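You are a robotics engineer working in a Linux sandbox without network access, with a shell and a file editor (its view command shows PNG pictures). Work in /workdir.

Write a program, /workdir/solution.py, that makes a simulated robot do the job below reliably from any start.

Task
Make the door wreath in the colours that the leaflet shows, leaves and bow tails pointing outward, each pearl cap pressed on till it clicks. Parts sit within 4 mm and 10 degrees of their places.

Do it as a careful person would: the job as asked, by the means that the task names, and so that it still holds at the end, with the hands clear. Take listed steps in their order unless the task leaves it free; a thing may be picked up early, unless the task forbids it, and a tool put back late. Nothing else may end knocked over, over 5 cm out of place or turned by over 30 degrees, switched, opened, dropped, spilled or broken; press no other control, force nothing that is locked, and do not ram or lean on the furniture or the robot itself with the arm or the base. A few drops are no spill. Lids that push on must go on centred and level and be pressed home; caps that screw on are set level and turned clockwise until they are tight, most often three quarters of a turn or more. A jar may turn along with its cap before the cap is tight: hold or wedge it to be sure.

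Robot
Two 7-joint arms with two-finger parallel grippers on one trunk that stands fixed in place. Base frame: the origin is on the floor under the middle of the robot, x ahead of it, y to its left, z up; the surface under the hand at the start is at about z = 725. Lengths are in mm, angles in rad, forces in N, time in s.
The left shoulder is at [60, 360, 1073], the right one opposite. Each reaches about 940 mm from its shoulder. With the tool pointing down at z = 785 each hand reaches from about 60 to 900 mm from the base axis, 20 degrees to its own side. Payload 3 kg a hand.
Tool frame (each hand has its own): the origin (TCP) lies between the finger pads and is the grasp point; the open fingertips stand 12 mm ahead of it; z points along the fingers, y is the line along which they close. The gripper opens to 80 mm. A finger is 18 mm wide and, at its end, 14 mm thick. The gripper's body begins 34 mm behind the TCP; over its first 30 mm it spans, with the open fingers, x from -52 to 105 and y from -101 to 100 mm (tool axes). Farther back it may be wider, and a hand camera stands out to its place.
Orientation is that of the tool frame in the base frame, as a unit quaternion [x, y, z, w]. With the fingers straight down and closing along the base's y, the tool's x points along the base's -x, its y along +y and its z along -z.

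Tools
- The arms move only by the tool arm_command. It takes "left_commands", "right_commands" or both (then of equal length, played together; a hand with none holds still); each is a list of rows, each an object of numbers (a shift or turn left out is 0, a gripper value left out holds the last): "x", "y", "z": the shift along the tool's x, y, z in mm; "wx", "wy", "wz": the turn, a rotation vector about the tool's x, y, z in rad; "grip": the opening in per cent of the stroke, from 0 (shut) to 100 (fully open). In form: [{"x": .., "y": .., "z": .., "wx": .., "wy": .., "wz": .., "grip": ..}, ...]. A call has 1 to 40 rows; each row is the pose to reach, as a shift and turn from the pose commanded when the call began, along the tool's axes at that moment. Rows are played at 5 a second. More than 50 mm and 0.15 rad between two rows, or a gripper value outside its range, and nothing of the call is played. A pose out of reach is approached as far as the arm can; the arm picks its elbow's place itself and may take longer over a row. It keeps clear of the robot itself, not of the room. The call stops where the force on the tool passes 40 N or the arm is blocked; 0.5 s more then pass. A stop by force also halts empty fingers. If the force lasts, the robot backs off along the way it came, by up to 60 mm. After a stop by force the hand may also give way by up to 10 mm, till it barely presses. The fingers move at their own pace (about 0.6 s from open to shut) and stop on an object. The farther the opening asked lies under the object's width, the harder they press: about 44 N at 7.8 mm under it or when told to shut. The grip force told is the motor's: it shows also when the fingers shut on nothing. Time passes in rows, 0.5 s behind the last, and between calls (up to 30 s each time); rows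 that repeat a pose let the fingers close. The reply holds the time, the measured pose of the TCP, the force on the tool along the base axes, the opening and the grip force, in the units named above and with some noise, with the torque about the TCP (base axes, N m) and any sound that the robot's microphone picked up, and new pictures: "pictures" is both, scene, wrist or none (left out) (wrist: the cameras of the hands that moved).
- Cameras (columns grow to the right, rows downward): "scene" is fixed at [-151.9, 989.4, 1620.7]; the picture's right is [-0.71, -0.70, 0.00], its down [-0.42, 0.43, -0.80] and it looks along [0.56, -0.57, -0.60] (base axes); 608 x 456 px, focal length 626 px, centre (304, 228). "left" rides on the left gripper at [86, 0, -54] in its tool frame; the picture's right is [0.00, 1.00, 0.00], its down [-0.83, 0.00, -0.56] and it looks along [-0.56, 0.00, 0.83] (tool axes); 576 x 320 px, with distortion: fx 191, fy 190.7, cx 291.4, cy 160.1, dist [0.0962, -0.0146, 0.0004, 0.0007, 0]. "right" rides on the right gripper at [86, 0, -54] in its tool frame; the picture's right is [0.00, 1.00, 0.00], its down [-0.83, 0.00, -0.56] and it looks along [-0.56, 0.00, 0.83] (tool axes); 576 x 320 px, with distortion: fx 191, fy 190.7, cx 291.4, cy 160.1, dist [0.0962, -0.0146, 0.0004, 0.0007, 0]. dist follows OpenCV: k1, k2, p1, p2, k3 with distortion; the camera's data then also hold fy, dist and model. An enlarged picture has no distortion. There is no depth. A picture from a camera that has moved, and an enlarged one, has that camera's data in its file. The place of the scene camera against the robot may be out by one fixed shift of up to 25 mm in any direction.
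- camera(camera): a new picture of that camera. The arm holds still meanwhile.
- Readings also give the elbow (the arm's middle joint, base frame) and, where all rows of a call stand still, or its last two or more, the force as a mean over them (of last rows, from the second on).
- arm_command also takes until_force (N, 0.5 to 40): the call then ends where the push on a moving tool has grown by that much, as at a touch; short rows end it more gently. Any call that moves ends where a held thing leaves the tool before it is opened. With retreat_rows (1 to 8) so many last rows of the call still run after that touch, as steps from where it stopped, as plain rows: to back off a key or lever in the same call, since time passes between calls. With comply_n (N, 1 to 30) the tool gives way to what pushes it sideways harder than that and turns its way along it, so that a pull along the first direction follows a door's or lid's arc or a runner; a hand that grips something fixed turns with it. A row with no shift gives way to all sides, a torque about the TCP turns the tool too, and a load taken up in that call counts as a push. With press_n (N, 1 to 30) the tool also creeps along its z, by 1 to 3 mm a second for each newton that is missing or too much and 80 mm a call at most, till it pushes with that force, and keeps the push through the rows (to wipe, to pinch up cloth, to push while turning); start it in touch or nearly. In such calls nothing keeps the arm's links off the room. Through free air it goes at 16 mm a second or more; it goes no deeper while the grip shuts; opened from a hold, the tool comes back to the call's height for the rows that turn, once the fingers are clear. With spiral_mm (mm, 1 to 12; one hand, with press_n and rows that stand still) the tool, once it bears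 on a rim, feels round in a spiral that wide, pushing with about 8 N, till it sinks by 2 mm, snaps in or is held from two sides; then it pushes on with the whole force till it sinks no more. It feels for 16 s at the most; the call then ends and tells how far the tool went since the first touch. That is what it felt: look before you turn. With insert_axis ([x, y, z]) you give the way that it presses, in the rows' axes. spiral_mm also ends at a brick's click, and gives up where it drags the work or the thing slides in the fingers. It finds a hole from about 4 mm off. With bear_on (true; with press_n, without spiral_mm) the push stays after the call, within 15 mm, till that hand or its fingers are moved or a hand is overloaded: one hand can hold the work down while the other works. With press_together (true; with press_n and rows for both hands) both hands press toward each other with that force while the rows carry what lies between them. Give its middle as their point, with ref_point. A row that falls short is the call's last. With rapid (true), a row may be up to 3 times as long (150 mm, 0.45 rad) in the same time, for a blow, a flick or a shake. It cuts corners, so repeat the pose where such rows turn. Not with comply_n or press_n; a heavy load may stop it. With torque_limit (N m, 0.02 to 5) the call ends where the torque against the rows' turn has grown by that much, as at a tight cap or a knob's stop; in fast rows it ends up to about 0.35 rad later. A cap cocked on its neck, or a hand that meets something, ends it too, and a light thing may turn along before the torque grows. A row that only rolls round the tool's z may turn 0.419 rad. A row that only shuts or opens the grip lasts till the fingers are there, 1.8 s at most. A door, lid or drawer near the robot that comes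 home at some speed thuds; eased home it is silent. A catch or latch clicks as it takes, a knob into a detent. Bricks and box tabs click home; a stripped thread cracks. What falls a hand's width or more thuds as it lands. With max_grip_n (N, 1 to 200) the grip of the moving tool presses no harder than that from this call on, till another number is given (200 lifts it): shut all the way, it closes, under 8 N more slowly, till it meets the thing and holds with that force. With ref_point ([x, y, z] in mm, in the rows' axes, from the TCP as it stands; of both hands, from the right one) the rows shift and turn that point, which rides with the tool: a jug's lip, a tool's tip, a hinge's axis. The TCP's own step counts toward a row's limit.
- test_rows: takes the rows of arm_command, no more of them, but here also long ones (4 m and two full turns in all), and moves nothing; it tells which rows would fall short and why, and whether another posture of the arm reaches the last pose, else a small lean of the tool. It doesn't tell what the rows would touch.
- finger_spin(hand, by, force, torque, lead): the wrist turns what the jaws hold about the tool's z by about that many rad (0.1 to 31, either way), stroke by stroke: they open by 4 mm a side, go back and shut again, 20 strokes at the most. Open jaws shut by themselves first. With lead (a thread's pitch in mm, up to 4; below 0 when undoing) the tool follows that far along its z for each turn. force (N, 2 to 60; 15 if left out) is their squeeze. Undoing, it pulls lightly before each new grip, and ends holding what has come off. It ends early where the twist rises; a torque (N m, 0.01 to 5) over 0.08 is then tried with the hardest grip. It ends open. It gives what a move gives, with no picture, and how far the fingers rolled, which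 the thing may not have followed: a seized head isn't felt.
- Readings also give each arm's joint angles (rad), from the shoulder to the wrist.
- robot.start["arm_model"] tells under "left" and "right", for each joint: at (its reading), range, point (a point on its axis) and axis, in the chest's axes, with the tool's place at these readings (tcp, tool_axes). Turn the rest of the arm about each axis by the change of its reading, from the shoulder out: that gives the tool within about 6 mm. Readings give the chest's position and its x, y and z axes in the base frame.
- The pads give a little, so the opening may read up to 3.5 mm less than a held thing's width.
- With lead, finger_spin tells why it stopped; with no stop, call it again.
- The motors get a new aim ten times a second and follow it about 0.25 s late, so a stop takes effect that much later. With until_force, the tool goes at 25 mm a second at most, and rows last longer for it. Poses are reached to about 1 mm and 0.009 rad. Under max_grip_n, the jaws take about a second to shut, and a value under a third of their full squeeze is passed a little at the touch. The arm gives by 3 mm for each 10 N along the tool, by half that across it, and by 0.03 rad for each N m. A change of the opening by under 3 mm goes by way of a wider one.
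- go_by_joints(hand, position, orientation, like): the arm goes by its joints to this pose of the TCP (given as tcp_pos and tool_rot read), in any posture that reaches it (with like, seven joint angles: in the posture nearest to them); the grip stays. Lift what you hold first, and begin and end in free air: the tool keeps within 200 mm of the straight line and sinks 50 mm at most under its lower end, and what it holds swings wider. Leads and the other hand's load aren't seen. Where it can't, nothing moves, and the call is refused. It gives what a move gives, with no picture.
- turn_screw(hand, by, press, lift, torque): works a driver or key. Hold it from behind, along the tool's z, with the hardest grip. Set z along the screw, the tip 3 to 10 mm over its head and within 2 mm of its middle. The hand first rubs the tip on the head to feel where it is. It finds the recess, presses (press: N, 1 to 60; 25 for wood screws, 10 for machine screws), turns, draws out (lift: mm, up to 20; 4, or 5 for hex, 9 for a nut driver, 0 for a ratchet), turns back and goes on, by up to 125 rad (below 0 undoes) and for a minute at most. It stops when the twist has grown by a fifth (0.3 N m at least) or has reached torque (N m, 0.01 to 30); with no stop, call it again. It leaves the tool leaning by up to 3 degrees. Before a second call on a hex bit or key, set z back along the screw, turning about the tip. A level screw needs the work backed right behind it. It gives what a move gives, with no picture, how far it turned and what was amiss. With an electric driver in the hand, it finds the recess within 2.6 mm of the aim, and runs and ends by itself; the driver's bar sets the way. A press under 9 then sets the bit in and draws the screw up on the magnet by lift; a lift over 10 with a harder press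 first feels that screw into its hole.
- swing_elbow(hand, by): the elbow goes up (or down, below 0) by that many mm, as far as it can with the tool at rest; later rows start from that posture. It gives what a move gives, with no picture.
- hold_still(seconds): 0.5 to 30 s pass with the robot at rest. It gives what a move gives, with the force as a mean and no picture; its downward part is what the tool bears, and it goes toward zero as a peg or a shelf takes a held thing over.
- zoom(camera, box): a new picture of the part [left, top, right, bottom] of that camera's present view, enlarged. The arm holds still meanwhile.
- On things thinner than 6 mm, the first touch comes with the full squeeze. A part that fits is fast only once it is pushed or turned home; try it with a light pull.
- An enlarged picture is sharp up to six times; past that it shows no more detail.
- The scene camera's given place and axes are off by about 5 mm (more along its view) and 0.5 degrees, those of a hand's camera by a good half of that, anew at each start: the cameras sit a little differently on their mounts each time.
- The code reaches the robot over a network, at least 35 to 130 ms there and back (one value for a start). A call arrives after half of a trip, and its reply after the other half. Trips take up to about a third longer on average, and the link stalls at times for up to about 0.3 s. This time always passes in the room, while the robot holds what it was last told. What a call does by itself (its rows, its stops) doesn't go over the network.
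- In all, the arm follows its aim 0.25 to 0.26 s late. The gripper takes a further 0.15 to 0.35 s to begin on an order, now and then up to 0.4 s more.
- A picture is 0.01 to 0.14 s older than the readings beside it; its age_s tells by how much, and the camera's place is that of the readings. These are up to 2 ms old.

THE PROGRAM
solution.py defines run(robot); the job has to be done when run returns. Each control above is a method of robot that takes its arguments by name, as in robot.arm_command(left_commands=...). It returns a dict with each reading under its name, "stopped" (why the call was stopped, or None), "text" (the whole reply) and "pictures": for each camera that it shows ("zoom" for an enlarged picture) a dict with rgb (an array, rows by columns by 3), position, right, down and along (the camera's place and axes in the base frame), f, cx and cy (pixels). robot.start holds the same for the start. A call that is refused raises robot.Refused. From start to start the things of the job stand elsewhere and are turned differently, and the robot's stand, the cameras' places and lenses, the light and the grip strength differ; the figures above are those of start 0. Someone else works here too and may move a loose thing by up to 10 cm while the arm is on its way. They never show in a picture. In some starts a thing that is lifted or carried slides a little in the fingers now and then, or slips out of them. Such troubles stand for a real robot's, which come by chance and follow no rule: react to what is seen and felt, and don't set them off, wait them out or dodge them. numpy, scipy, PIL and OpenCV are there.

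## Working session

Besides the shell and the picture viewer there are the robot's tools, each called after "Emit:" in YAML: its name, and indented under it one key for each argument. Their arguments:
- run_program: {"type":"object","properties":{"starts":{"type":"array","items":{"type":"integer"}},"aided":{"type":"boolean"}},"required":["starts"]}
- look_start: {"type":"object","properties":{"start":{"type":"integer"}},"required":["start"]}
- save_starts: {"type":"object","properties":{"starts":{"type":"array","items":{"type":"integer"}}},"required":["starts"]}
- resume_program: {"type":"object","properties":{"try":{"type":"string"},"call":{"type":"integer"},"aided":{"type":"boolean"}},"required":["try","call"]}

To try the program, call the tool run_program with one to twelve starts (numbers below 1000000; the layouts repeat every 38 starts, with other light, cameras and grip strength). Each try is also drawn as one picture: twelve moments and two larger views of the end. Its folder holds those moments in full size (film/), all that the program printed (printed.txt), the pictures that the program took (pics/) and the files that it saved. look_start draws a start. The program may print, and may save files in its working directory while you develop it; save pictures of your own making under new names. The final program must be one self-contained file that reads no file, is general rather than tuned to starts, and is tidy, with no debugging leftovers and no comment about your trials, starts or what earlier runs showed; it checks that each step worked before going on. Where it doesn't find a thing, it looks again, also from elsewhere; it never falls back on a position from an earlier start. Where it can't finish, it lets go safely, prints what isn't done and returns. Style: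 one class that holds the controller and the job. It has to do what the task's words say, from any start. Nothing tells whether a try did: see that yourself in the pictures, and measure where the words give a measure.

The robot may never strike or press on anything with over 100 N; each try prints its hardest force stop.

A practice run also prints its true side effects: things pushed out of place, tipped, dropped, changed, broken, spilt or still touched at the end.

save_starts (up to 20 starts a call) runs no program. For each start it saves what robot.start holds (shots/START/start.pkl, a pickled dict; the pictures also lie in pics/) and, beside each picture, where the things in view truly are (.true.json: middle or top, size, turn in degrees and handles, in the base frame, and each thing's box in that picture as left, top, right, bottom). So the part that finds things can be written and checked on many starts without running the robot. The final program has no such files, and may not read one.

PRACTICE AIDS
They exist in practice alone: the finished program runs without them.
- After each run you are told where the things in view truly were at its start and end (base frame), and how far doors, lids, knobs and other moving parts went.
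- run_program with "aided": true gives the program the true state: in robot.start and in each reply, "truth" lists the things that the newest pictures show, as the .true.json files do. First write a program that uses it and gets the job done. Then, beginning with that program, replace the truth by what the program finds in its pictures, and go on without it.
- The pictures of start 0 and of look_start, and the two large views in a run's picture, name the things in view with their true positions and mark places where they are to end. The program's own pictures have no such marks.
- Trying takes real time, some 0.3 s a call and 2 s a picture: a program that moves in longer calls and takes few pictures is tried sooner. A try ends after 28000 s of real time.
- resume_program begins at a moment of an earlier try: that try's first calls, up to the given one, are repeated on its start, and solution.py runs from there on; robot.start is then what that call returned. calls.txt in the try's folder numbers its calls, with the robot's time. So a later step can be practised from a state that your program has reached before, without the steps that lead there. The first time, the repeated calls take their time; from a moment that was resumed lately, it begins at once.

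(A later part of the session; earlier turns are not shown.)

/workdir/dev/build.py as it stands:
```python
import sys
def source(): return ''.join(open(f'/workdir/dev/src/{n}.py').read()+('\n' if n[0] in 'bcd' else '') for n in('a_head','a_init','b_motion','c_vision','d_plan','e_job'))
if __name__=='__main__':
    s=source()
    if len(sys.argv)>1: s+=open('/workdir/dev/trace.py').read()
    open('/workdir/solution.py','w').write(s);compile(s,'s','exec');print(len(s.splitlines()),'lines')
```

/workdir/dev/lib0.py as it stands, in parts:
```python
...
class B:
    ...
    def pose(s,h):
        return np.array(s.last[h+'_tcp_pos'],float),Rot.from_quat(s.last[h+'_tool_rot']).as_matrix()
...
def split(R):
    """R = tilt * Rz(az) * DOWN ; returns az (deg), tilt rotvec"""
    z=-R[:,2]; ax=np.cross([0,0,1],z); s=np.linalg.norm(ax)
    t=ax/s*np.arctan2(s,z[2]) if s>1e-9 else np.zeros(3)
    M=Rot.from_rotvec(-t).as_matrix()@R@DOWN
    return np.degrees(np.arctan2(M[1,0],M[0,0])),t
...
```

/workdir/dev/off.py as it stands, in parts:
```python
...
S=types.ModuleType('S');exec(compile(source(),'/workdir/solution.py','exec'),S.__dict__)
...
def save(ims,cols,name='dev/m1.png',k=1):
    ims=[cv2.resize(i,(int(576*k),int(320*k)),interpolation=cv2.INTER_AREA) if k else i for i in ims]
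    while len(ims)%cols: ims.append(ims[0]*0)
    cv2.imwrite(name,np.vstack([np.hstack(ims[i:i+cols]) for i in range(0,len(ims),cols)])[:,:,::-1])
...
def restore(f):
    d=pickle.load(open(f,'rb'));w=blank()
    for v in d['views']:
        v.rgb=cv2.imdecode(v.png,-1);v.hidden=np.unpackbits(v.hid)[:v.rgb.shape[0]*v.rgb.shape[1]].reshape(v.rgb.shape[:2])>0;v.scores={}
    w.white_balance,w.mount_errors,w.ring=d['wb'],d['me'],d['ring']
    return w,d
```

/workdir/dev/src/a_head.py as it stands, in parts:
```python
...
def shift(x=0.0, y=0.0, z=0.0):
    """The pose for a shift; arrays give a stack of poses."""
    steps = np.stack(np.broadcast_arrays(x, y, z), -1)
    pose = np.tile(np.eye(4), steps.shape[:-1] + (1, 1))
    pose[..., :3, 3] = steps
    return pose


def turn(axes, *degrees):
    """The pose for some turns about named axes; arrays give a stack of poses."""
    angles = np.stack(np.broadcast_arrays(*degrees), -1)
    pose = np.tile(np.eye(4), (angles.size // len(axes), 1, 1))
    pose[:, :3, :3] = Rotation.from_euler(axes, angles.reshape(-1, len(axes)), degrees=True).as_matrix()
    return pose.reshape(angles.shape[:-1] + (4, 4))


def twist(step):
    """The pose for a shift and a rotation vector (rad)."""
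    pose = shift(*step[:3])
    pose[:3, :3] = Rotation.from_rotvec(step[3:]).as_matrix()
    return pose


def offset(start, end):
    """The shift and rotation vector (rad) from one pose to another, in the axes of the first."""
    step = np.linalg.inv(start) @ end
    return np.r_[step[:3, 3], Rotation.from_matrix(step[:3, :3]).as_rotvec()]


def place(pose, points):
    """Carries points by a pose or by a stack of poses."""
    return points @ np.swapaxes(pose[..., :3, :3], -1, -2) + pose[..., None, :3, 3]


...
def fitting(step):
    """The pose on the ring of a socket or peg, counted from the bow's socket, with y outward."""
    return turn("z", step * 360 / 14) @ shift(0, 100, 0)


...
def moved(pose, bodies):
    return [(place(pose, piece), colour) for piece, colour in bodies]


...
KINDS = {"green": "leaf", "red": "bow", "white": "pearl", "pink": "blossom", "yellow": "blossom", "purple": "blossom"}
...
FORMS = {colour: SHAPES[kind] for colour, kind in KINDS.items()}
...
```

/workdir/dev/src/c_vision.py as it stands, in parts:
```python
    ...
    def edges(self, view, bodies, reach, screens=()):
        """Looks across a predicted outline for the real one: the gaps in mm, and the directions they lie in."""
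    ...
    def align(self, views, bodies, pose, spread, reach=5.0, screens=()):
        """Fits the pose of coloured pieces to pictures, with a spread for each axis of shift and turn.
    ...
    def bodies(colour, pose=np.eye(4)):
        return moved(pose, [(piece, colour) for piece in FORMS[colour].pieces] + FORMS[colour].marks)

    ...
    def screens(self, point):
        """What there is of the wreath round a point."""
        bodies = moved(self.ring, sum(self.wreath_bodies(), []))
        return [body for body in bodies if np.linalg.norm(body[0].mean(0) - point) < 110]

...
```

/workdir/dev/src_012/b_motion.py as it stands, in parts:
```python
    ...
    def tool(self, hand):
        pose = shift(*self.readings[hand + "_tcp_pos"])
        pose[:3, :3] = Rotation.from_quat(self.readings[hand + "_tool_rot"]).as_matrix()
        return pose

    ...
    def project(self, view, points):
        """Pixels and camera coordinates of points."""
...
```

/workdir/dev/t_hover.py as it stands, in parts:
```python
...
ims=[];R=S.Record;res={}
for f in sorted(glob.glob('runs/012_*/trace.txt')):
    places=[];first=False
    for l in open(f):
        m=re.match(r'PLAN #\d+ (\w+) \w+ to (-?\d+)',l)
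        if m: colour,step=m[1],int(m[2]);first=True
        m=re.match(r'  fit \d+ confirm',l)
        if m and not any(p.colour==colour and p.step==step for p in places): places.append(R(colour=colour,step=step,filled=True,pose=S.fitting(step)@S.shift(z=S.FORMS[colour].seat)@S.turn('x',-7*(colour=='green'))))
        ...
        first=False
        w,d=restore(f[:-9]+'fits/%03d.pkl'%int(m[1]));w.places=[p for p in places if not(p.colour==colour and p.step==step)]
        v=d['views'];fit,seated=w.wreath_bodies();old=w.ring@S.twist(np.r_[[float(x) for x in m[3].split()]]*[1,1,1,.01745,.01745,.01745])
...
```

View /workdir/dev/m1.png

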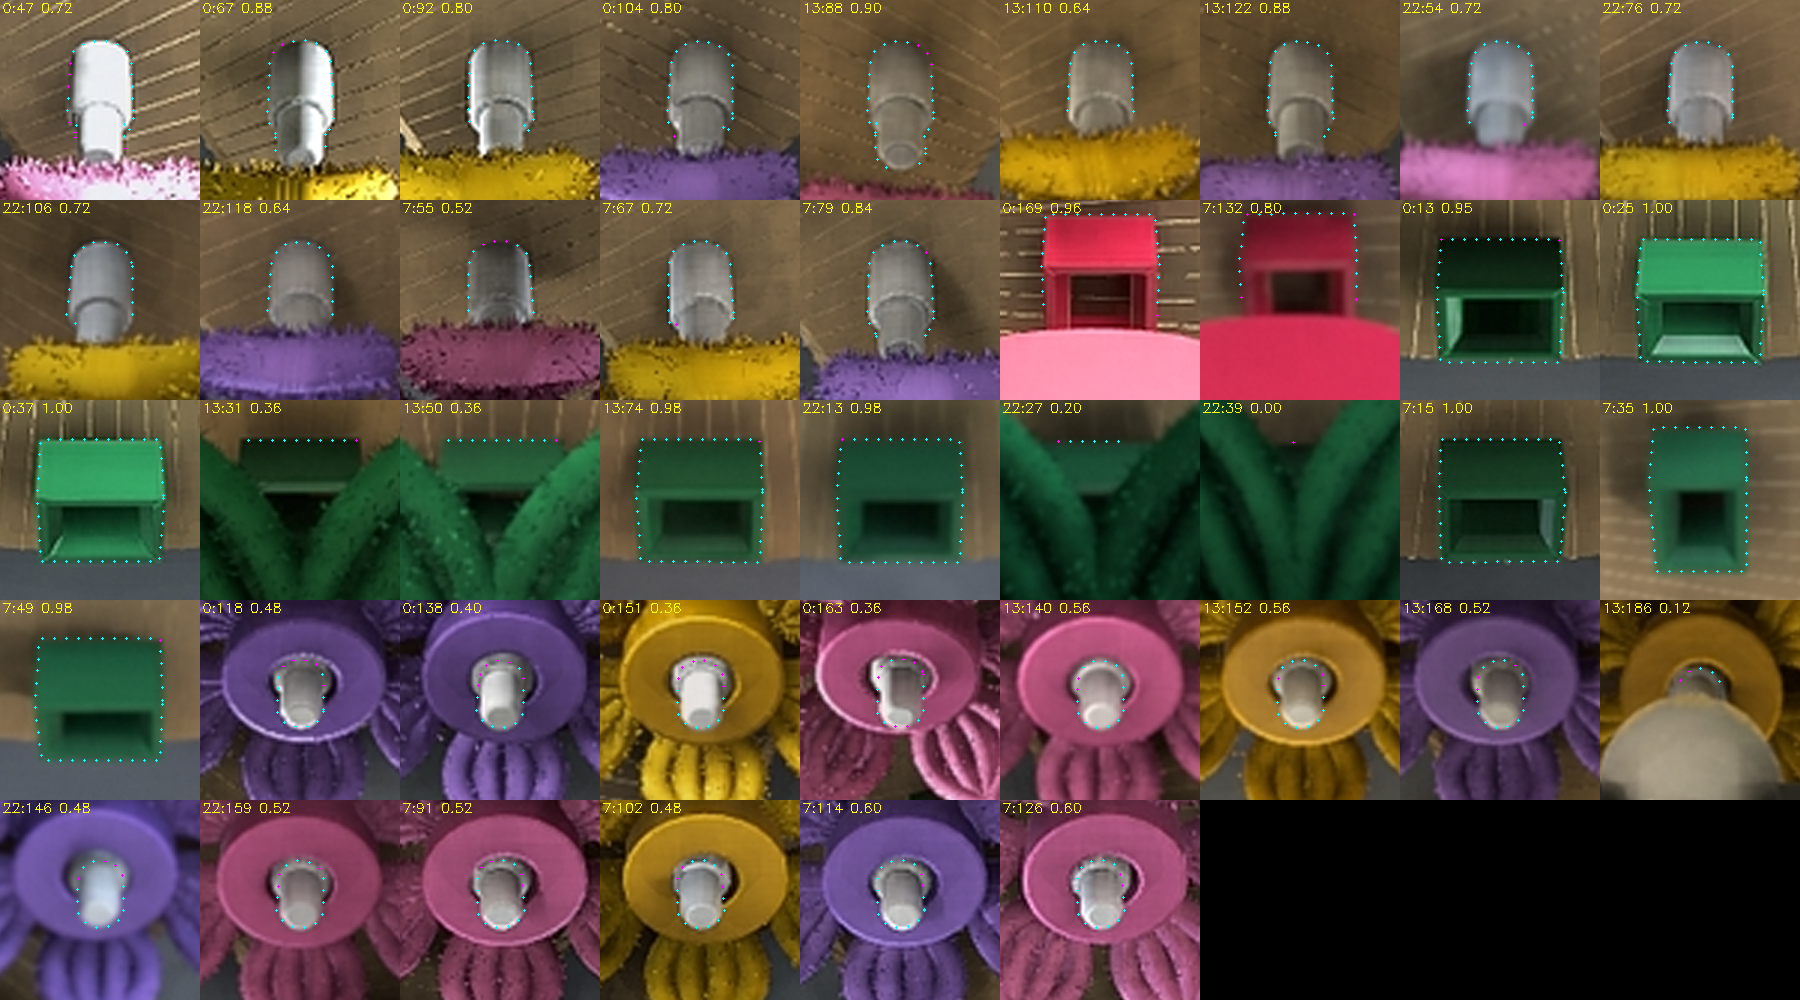

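```bash
cd /workdir && cat > dev/t_held.py <<'E'
from off import *
import re
R=S.Record;res={};ims=[]
def rigid(a,b):
    ca,cb=a.mean(0),b.mean(0);U,_,V=np.linalg.svd((b-cb).T@(a-ca));T=np.eye(4);T[:3,:3]=U@np.diag([1,1,np.linalg.det(U@V)])@V;T[:3,3]=cb-T[:3,:3]@ca;return T
for f in sorted(glob.glob('runs/012_*/trace.txt')):
    places=[];first=False
    for l in open(f):
        m=re.match(r'PLAN #\d+ (\w+) \w+ to (-?\d+)',l)
        if m: colour,step=m[1],int(m[2]);first=True
        m=re.match(r'  fit \d+ confirm',l)
        if m and not any(p.colour==colour and p.step==step for p in places): places.append(R(colour=colour,step=step,filled=True,pose=S.fitting(step)@S.shift(z=S.FORMS[colour].seat)@S.turn('x',-7*(colour=='green'))))
        m=re.match(r'  fit (\d+) measure_held q(\S+) \[([^\]]*)\](?: +truth-fit \[([^\]]*))?',l)
        if not m or not first: continue
        first=False
        w,d=restore(f[:-9]+'fits/%03d.pkl'%int(m[1]));w.places=[p for p in places if not(p.colour==colour and p.step==step)]
        v=d['views'][0];form=S.FORMS[colour];H=rigid(form.pieces[0],d['bodies'][0][0])
        old=v.tool@S.twist(np.r_[[float(x) for x in m[3].split()]]*[1,1,1,.01745,.01745,.01745])@H
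        mid=lambda T:S.place(T,((form.corners.min(0)+form.corners.max(0))/2)[None])[0]
        truth=mid(old)+[float(x) for x in m[4].split()] if m[4] else np.full(3,np.nan)
        scr=w.screens(v.tool[:3,3]);B=w.bodies(colour,H)
        sp=[.4,.2,2,1,0 if colour=='white' else 5,1]
        fit=w.align([v],B,v.tool,sp,4,scr)
        E=lambda T:(truth-mid(T))@v.tool[:3,:3]
        res.setdefault(S.KINDS[colour],[]).append(np.r_[fit.share,E(v.tool@H),E(old),E(fit.pose@H)])
        o=S.offset(v.tool,fit.pose)
        if fit.share<.7 or abs(o[:3]).max()>1.2:
            print(f[9:-10],m[1],colour,'q%.2f'%fit.share,o[:3],np.degrees(o[3:]),E(fit.pose@H));im=v.rgb.copy();e=w.edges(v,S.moved(fit.pose,B),1.5,scr)
            for p,fo,gp in zip(w.project(v,e.points)[0],e.found,e.gaps): cv2.circle(im,tuple(int(round(x)) for x in p),2,(0,255,255) if fo and abs(gp)<.7 else (255,0,255),-1)
            cv2.putText(im,f[14:-10]+':'+m[1],(2,22),0,.8,(255,255,0),2);ims.append(im)
for k,r in res.items():
    r=np.array(r);print(k,len(r),'share',r[:,0].mean().round(2),r[:,0].min().round(2),'prior/old/new\n mean',np.nanmean(r[:,1:],0),'\n std ',np.nanstd(r[:,1:],0),'\n max ',np.nanmax(abs(r[:,1:]),0))
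save(ims,4,k=.6)
E
python dev/t_held.py
```

```text
start0 60 pink q0.91 [-0.05  0.09 -1.25] [ 1.02 -0.16 -0.91] [-0.46  0.24  0.25]
start13 87 pink q0.63 [-0.14 -0.09 -2.02] [-1.18  1.5   0.81] [0.05 0.33 1.11]
start13 109 yellow q0.84 [0.07 0.05 1.57] [ 1.29  2.47 -0.46] [-0.03  0.17  0.43]
start13 121 purple q0.97 [-0.12  0.09 -1.56] [ 1.34  0.96 -0.43] [-0.27 -0.35  0.75]
start13 167 white q0.93 [-0.06  0.01 -3.16] [ 0.04 -0.    0.01] [nan nan nan]
start22 20 green q0.97 [-0.03 -0.04  4.03] [ 0.22 -3.16 -0.37] [ 1.66  0.02 -0.52]
start22 26 green q0.88 [-0.25  0.05  1.49] [-0.34 -0.36  0.42] [ 0.58  0.13 -0.59]
start22 63 pink q0.91 [ 0.12 -0.09  1.22] [-1.09  3.47  1.16] [-0.14  0.63  0.28]
start22 139 white q0.37 [-0.02 -0.    0.78] [-0.04  0.    0.05] [0.29 0.38 0.43]
start22 164 white q0.54 [-0.06 -0.07 -1.41] [ 0.6  -0.    0.03] [-2.73 -0.43  4.53]
start7 20 green q0.72 [0.23 0.03 1.36] [-0.1  -1.98  0.32] [ 5.18  0.11 -2.87]
start7 84 purple q0.78 [ 0.03 -0.06  2.16] [-1.52  0.63  1.02] [ 0.02 -0.71  0.04]
leaf 24 share 0.95 0.72 prior/old/new
 mean [ 0.29 -0.04  0.68  0.36 -0.02 -0.03  0.35 -0.02 -0.01] 
 std  [1.45 0.37 1.14 1.02 0.32 0.53 1.55 0.32 0.84] 
 max  [4.95 0.8  4.38 2.61 0.69 1.17 5.18 0.71 2.87]
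blossom 28 share 0.92 0.63 prior/old/new
 mean [ 0.03 -0.02 -0.15  0.14  0.03  0.03 -0.13  0.03  0.25] 
 std  [0.45 0.38 0.83 0.5  0.4  0.44 0.42 0.4  0.47] 
 max  [0.89 0.74 2.19 1.18 0.72 1.1  1.1  0.71 1.56]
pearl 30 share 0.91 0.37 prior/old/new
 mean [-0.32  0.06  0.41 -0.35  0.12  0.61 -0.33  0.11  0.6 ] 
 std  [0.95 0.39 1.14 0.73 0.37 1.17 0.93 0.37 1.42] 
 max  [2.79 0.63 3.12 1.99 0.71 3.82 2.73 0.67 4.53]
bow 3 share 0.98 0.97 prior/old/new
 mean [-0.17  0.04  0.23 -0.17  0.13 -0.03 -0.26  0.16  0.02] 
 std  [0.36 0.37 0.58 0.34 0.32 0.34 0.29 0.35 0.31] 
 max  [0.6  0.57 0.89 0.41 0.49 0.5  0.56 0.55 0.42]
```

View /workdir/dev/m1.png

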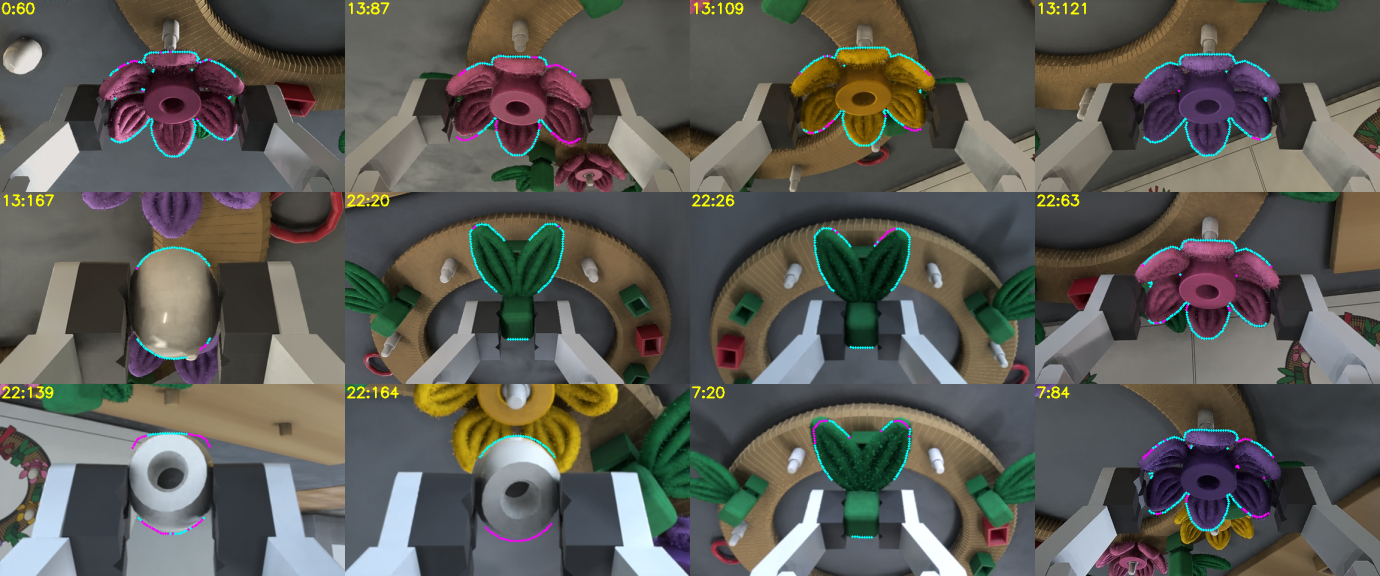

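```bash
cd /workdir && python - <<'E'
s=open('dev/t_held.py').read()
a=s.index("        sp=[.4");b=s.index("for k,r in res.items")
s=s[:a]+'''        E=lambda T:((truth-mid(T))@v.tool[:3,:3])[[0,2]]
        if colour=='white' and m[1] in('139','164'): continue
        tw=0 if colour=='white' else 6
        def A(sp,reach,T=np.eye(4)): return w.align([v],B,v.tool@T,[sp,.3,sp,1,tw,1],reach,scr)
        f1=A(1.5,6);f2=A(4,6);f3=w.align([v],B,f2.pose,[3,.3,3,1,tw,1],2.5,scr)
        f4=max([f2]+[A(4,4,S.shift(*t)) for t in((4,0,-2.5),(-4,0,2.5))],key=lambda f:f.support)
        row=np.r_[E(v.tool@H),E(f1.pose@H),E(f2.pose@H),E(f3.pose@H),E(f4.pose@H)]
        res.setdefault(S.KINDS[colour],[]).append(np.r_[f2.share,row])
        if np.nanmax(abs(row))>1.7: print(f[9:-10],m[1],colour,row.round(1),np.round([x.share for x in(f1,f2,f3,f4)],2))
'''+s[b:].replace('save(ims,4,k=.6)','')
open('dev/t_held2.py','w').write(s)
E
python dev/t_held2.py 2>&1 | grep -v Warn
```

```text
  if np.nanmax(abs(row))>1.7: print(f[9:-10],m[1],colour,row.round(1),np.round([x.share for x in(f1,f2,f3,f4)],2))
start0 12 green [ 0.3  1.7 -0.1  0.5  0.5 -0.   0.7 -0.2 -0.3  0.6] [1.   1.   0.97 1.  ]
start0 30 green [0.4 1.7 0.8 0.3 1.  0.1 1.  0.1 1.  0.1] [0.99 0.99 0.99 0.99]
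start0 36 green [-1.1  1.  -1.1  1.1 -1.2  1.2 -1.2  1.2 -2.7  2.9] [1. 1. 1. 1.]
start0 66 yellow [ 0.6 -0.4  1.1 -0.3  1.3 -0.5  1.4 -0.6  1.9 -1. ] [0.96 0.95 0.95 0.97]
start13 36 green [ 0.5  1.2  1.5 -0.3  1.9 -0.6  1.9 -0.7  1.7 -0.5] [1.   0.99 0.97 1.  ]
start13 109 yellow [ 0.5  2.  -0.3  0.7  0.7 -0.2  0.8 -0.2  0.7 -0.2] [0.89 0.87 0.92 0.87]
start22 20 green [ 0.8  4.4  1.   0.   1.3 -0.3  1.5 -0.5  1.3 -0.3] [1. 1. 1. 1.]
start7 20 green [ 5.  -1.   2.6 -1.2  1.9 -0.6  1.8 -0.5  1.7 -0.4] [0.93 0.97 0.99 0.99]
start7 40 green [ 4.5 -1.4  2.4 -0.5  1.9 -0.1  1.8 -0.   1.7  0. ] [0.96 1.   0.99 1.  ]
start7 84 purple [ 0.1  2.2 -0.6  0.6  1.  -0.8  0.9 -0.7 -0.5  0.5] [0.82 0.81 0.9  0.82]
leaf 24 share 0.97 0.78 prior/old/new
 mean [ 0.29  0.68  0.36 -0.03  0.52 -0.19  0.59 -0.27  0.48 -0.11] 
 std  [1.45 1.14 1.03 0.52 0.95 0.58 0.94 0.6  1.03 0.87] 
 max  [4.95 4.38 2.63 1.16 1.9  1.18 1.94 1.41 2.66 2.92]
blossom 28 share 0.93 0.69 prior/old/new
 mean [ 0.03 -0.15  0.14  0.04  0.3  -0.1   0.23 -0.04  0.36 -0.15] 
 std  [0.45 0.83 0.51 0.44 0.53 0.45 0.53 0.48 0.72 0.7 ] 
 max  [0.89 2.19 1.14 1.1  1.41 0.96 1.4  0.97 1.85 1.49]
pearl 27 share 0.95 0.71 prior/old/new
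 mean [-0.05 -0.09 -0.19  0.16 -0.4   0.34 -0.47  0.39 -0.51  0.43] 
 std  [0.41 0.53 0.53 0.31 0.61 0.31 0.63 0.32 0.7  0.4 ] 
 max  [0.68 1.   0.94 0.59 1.19 0.8  1.31 0.86 1.38 1.08]
bow 3 share 0.97 0.97 prior/old/new
 mean [-0.17  0.23 -0.14 -0.06 -0.09 -0.12 -0.08 -0.08 -0.15 -0.06] 
 std  [0.36 0.58 0.33 0.35 0.44 0.47 0.4  0.38 0.35 0.38] 
 max  [0.6  0.89 0.38 0.55 0.53 0.79 0.48 0.61 0.41 0.6 ]
```

```bash
cd /workdir && grep -n -B12 "fit \(20\|40\) measure_held" runs/012_start7/trace.txt | sed -e 's/  */ /g' | cut -c1-170 | grep -v "^--$"; grep -h "confirm" runs/012_start{0,7}/trace.txt | sed -e 's/  */ /g' | cut -c1-110 | head -8
```

```text
51- #161 withdraw/slide l [689.5 62. 811.5] F [ 0.2 -0.3 0.3] w 23.6 
52- fit 16 confirm q0.71 [-0.3 0.3 0.1 -4.8 -0.1 -0. ] truth-fit [ 0.6 -1. -0.2] y-144.0 t7
53--- #163 green leaf True clock 241 cpu 19
54- fit 17 locate green [ 618.1 -221.4 737. ] q0.98 [ 625.8 -205.9 744.5] y139 t23 low 732.7 truth-fit [0. 0.6 0.2] y139.0 t23
55-PLAN #170 green right to 3 cost 0.5 w 14 tilt 18/5 grasp [-0. -0.6 15.6] y90 t175 target [608.5 40.6 750.4] y165 t0
56- #171 pick/set_opening r [ 634.5 -217.8 804.8] F [-0.5 0.4 -0.9] w 26.1 
57- fit 18 pick q0.99 [ 0. -0. 0. 0. 0. 0.] truth-fit [0.1 0.5 0.2] y139.0 t23
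58- fit 19 pick q0.98 [ 0.1 0.1 0.2 0.1 -0. 0.1] truth-fit [0.2 0.6 0. ] y139.0 t23
59- #175 pick/slide r [ 621.7 -210.6 757.8] F [ 0.4 0. -0.8] w 26.1 
60- #176 pick/set_opening r [ 621.7 -210.7 758.1] F [ 0.5 -0.4 1. ] w 13.4 
61- #177 pick/slide r [ 622.3 -209.5 804.2] F [-0.1 0.9 -0.8] w 13.4 
62- #178 travel/swing r [608.7 41.2 801. ] F [ 0.1 -0.7 -0.2] w 13.4 
63: fit 20 measure_held q0.78 [ 2.5 0.1 -0. -0.2 -0.7 0.2] truth-fit [-0.7 -2.4 1.4] y165.0 t2
121- fit 36 confirm q0.87 [ 0.2 1.2 -0.1 -5.7 -0.4 0.4] truth-fit [-0.7 -0.4 0.3] y62.0 t7
122--- #256 green leaf True clock 367 cpu 25
123- fit 37 locate green [ 536.1 -263.9 737. ] q0.98 [ 549.5 -276.4 744.2] y53 t23 low 732.0 truth-fit [-0.1 0.3 -0.6] y54.0 t24
124-PLAN #262 green left to -3 cost 0.4 w 14 tilt 18/5 grasp [-0. -0.6 15.6] y90 t175 target [615.9 235. 750.4] y10 t0
125- #263 pick/set_opening l [ 329.8 479.8 1020.1] F [ 0. 0. -0.1] w 26.3 
126- fit 38 pick q0.99 [-0. 0. 0.1 -0.2 0.1 0.1] truth-fit [-0. 0.3 -0.6] y54.0 t24
127- fit 39 pick q0.99 [-0.1 0.1 0.2 -0.1 -0. 0.1] truth-fit [ 0.1 0.3 -0.7] y54.0 t24
128- #268 pick/slide l [ 545.8 -272.9 758.2] F [0. 0.3 0.2] w 26.3 
129- #269 pick/set_opening l [ 545.8 -272.9 758.4] F [ 0.4 -0.5 0.6] w 13.5 
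130- #270 pick/slide l [ 544.9 -273.5 803.2] F [-0.2 -0.1 -0.5] w 13.5 
131- #271 travel/swing l [ 532.6 -257.2 873.5] F [ 0. -0.4 -0.5] w 13.4 
132- #272 travel/swing l [616. 234.6 800.8] F [1. 0.6 0.3] w 13.4 
133: fit 40 measure_held q0.80 [ 1.9 -0.2 -0.6 0.7 1.1 -1.2] truth-fit [0.2 2.4 0.7] y12.0 t2
 fit 8 confirm q0.72 [ 0.1 -0.4 -0.1 -4.7 2.5 0.4] truth-fit [-0.3 0.6 0. ] y65.0 t8
 fit 14 confirm q0.73 [-0.4 0.6 0.2 -5. -0.2 0.1] truth-fit [-1. -0.3 -0.2] y117.0 t7
 fit 20 confirm q0.69 [ 0.7 0.3 0. -4.2 -0. -0.4] truth-fit [ 0.5 -0.9 -0.3] y-140.0 t7
 fit 26 confirm q0.69 [ 0.2 0.1 0.4 -5.7 0.6 -0.3] truth-fit [-0.1 1.1 -0.2] y14.0 t7
 fit 32 confirm q0.97 [ 0.4 1.2 1.2 -5. -0.2 -0.1] truth-fit [-0.5 0.3 -1.2] y168.0 t7
 fit 42 confirm q0.71 [-1.2 0.3 0.7 -5.5 0.2 0.6] truth-fit [ 0.4 0.9 -0.6] y-37.0 t7
 fit 56 confirm q0.70 [ 0.4 -1.5 1. -1.3 1.6 -0.9] truth-fit [ 0.3 1. -0.2] y54.0 t0
 fit 62 confirm q0.81 [-0.2 0.9 0.3 1.8 -1.6 -0.6] truth-fit [ 1.2 -0.1 0.5] y69.0 t0
```

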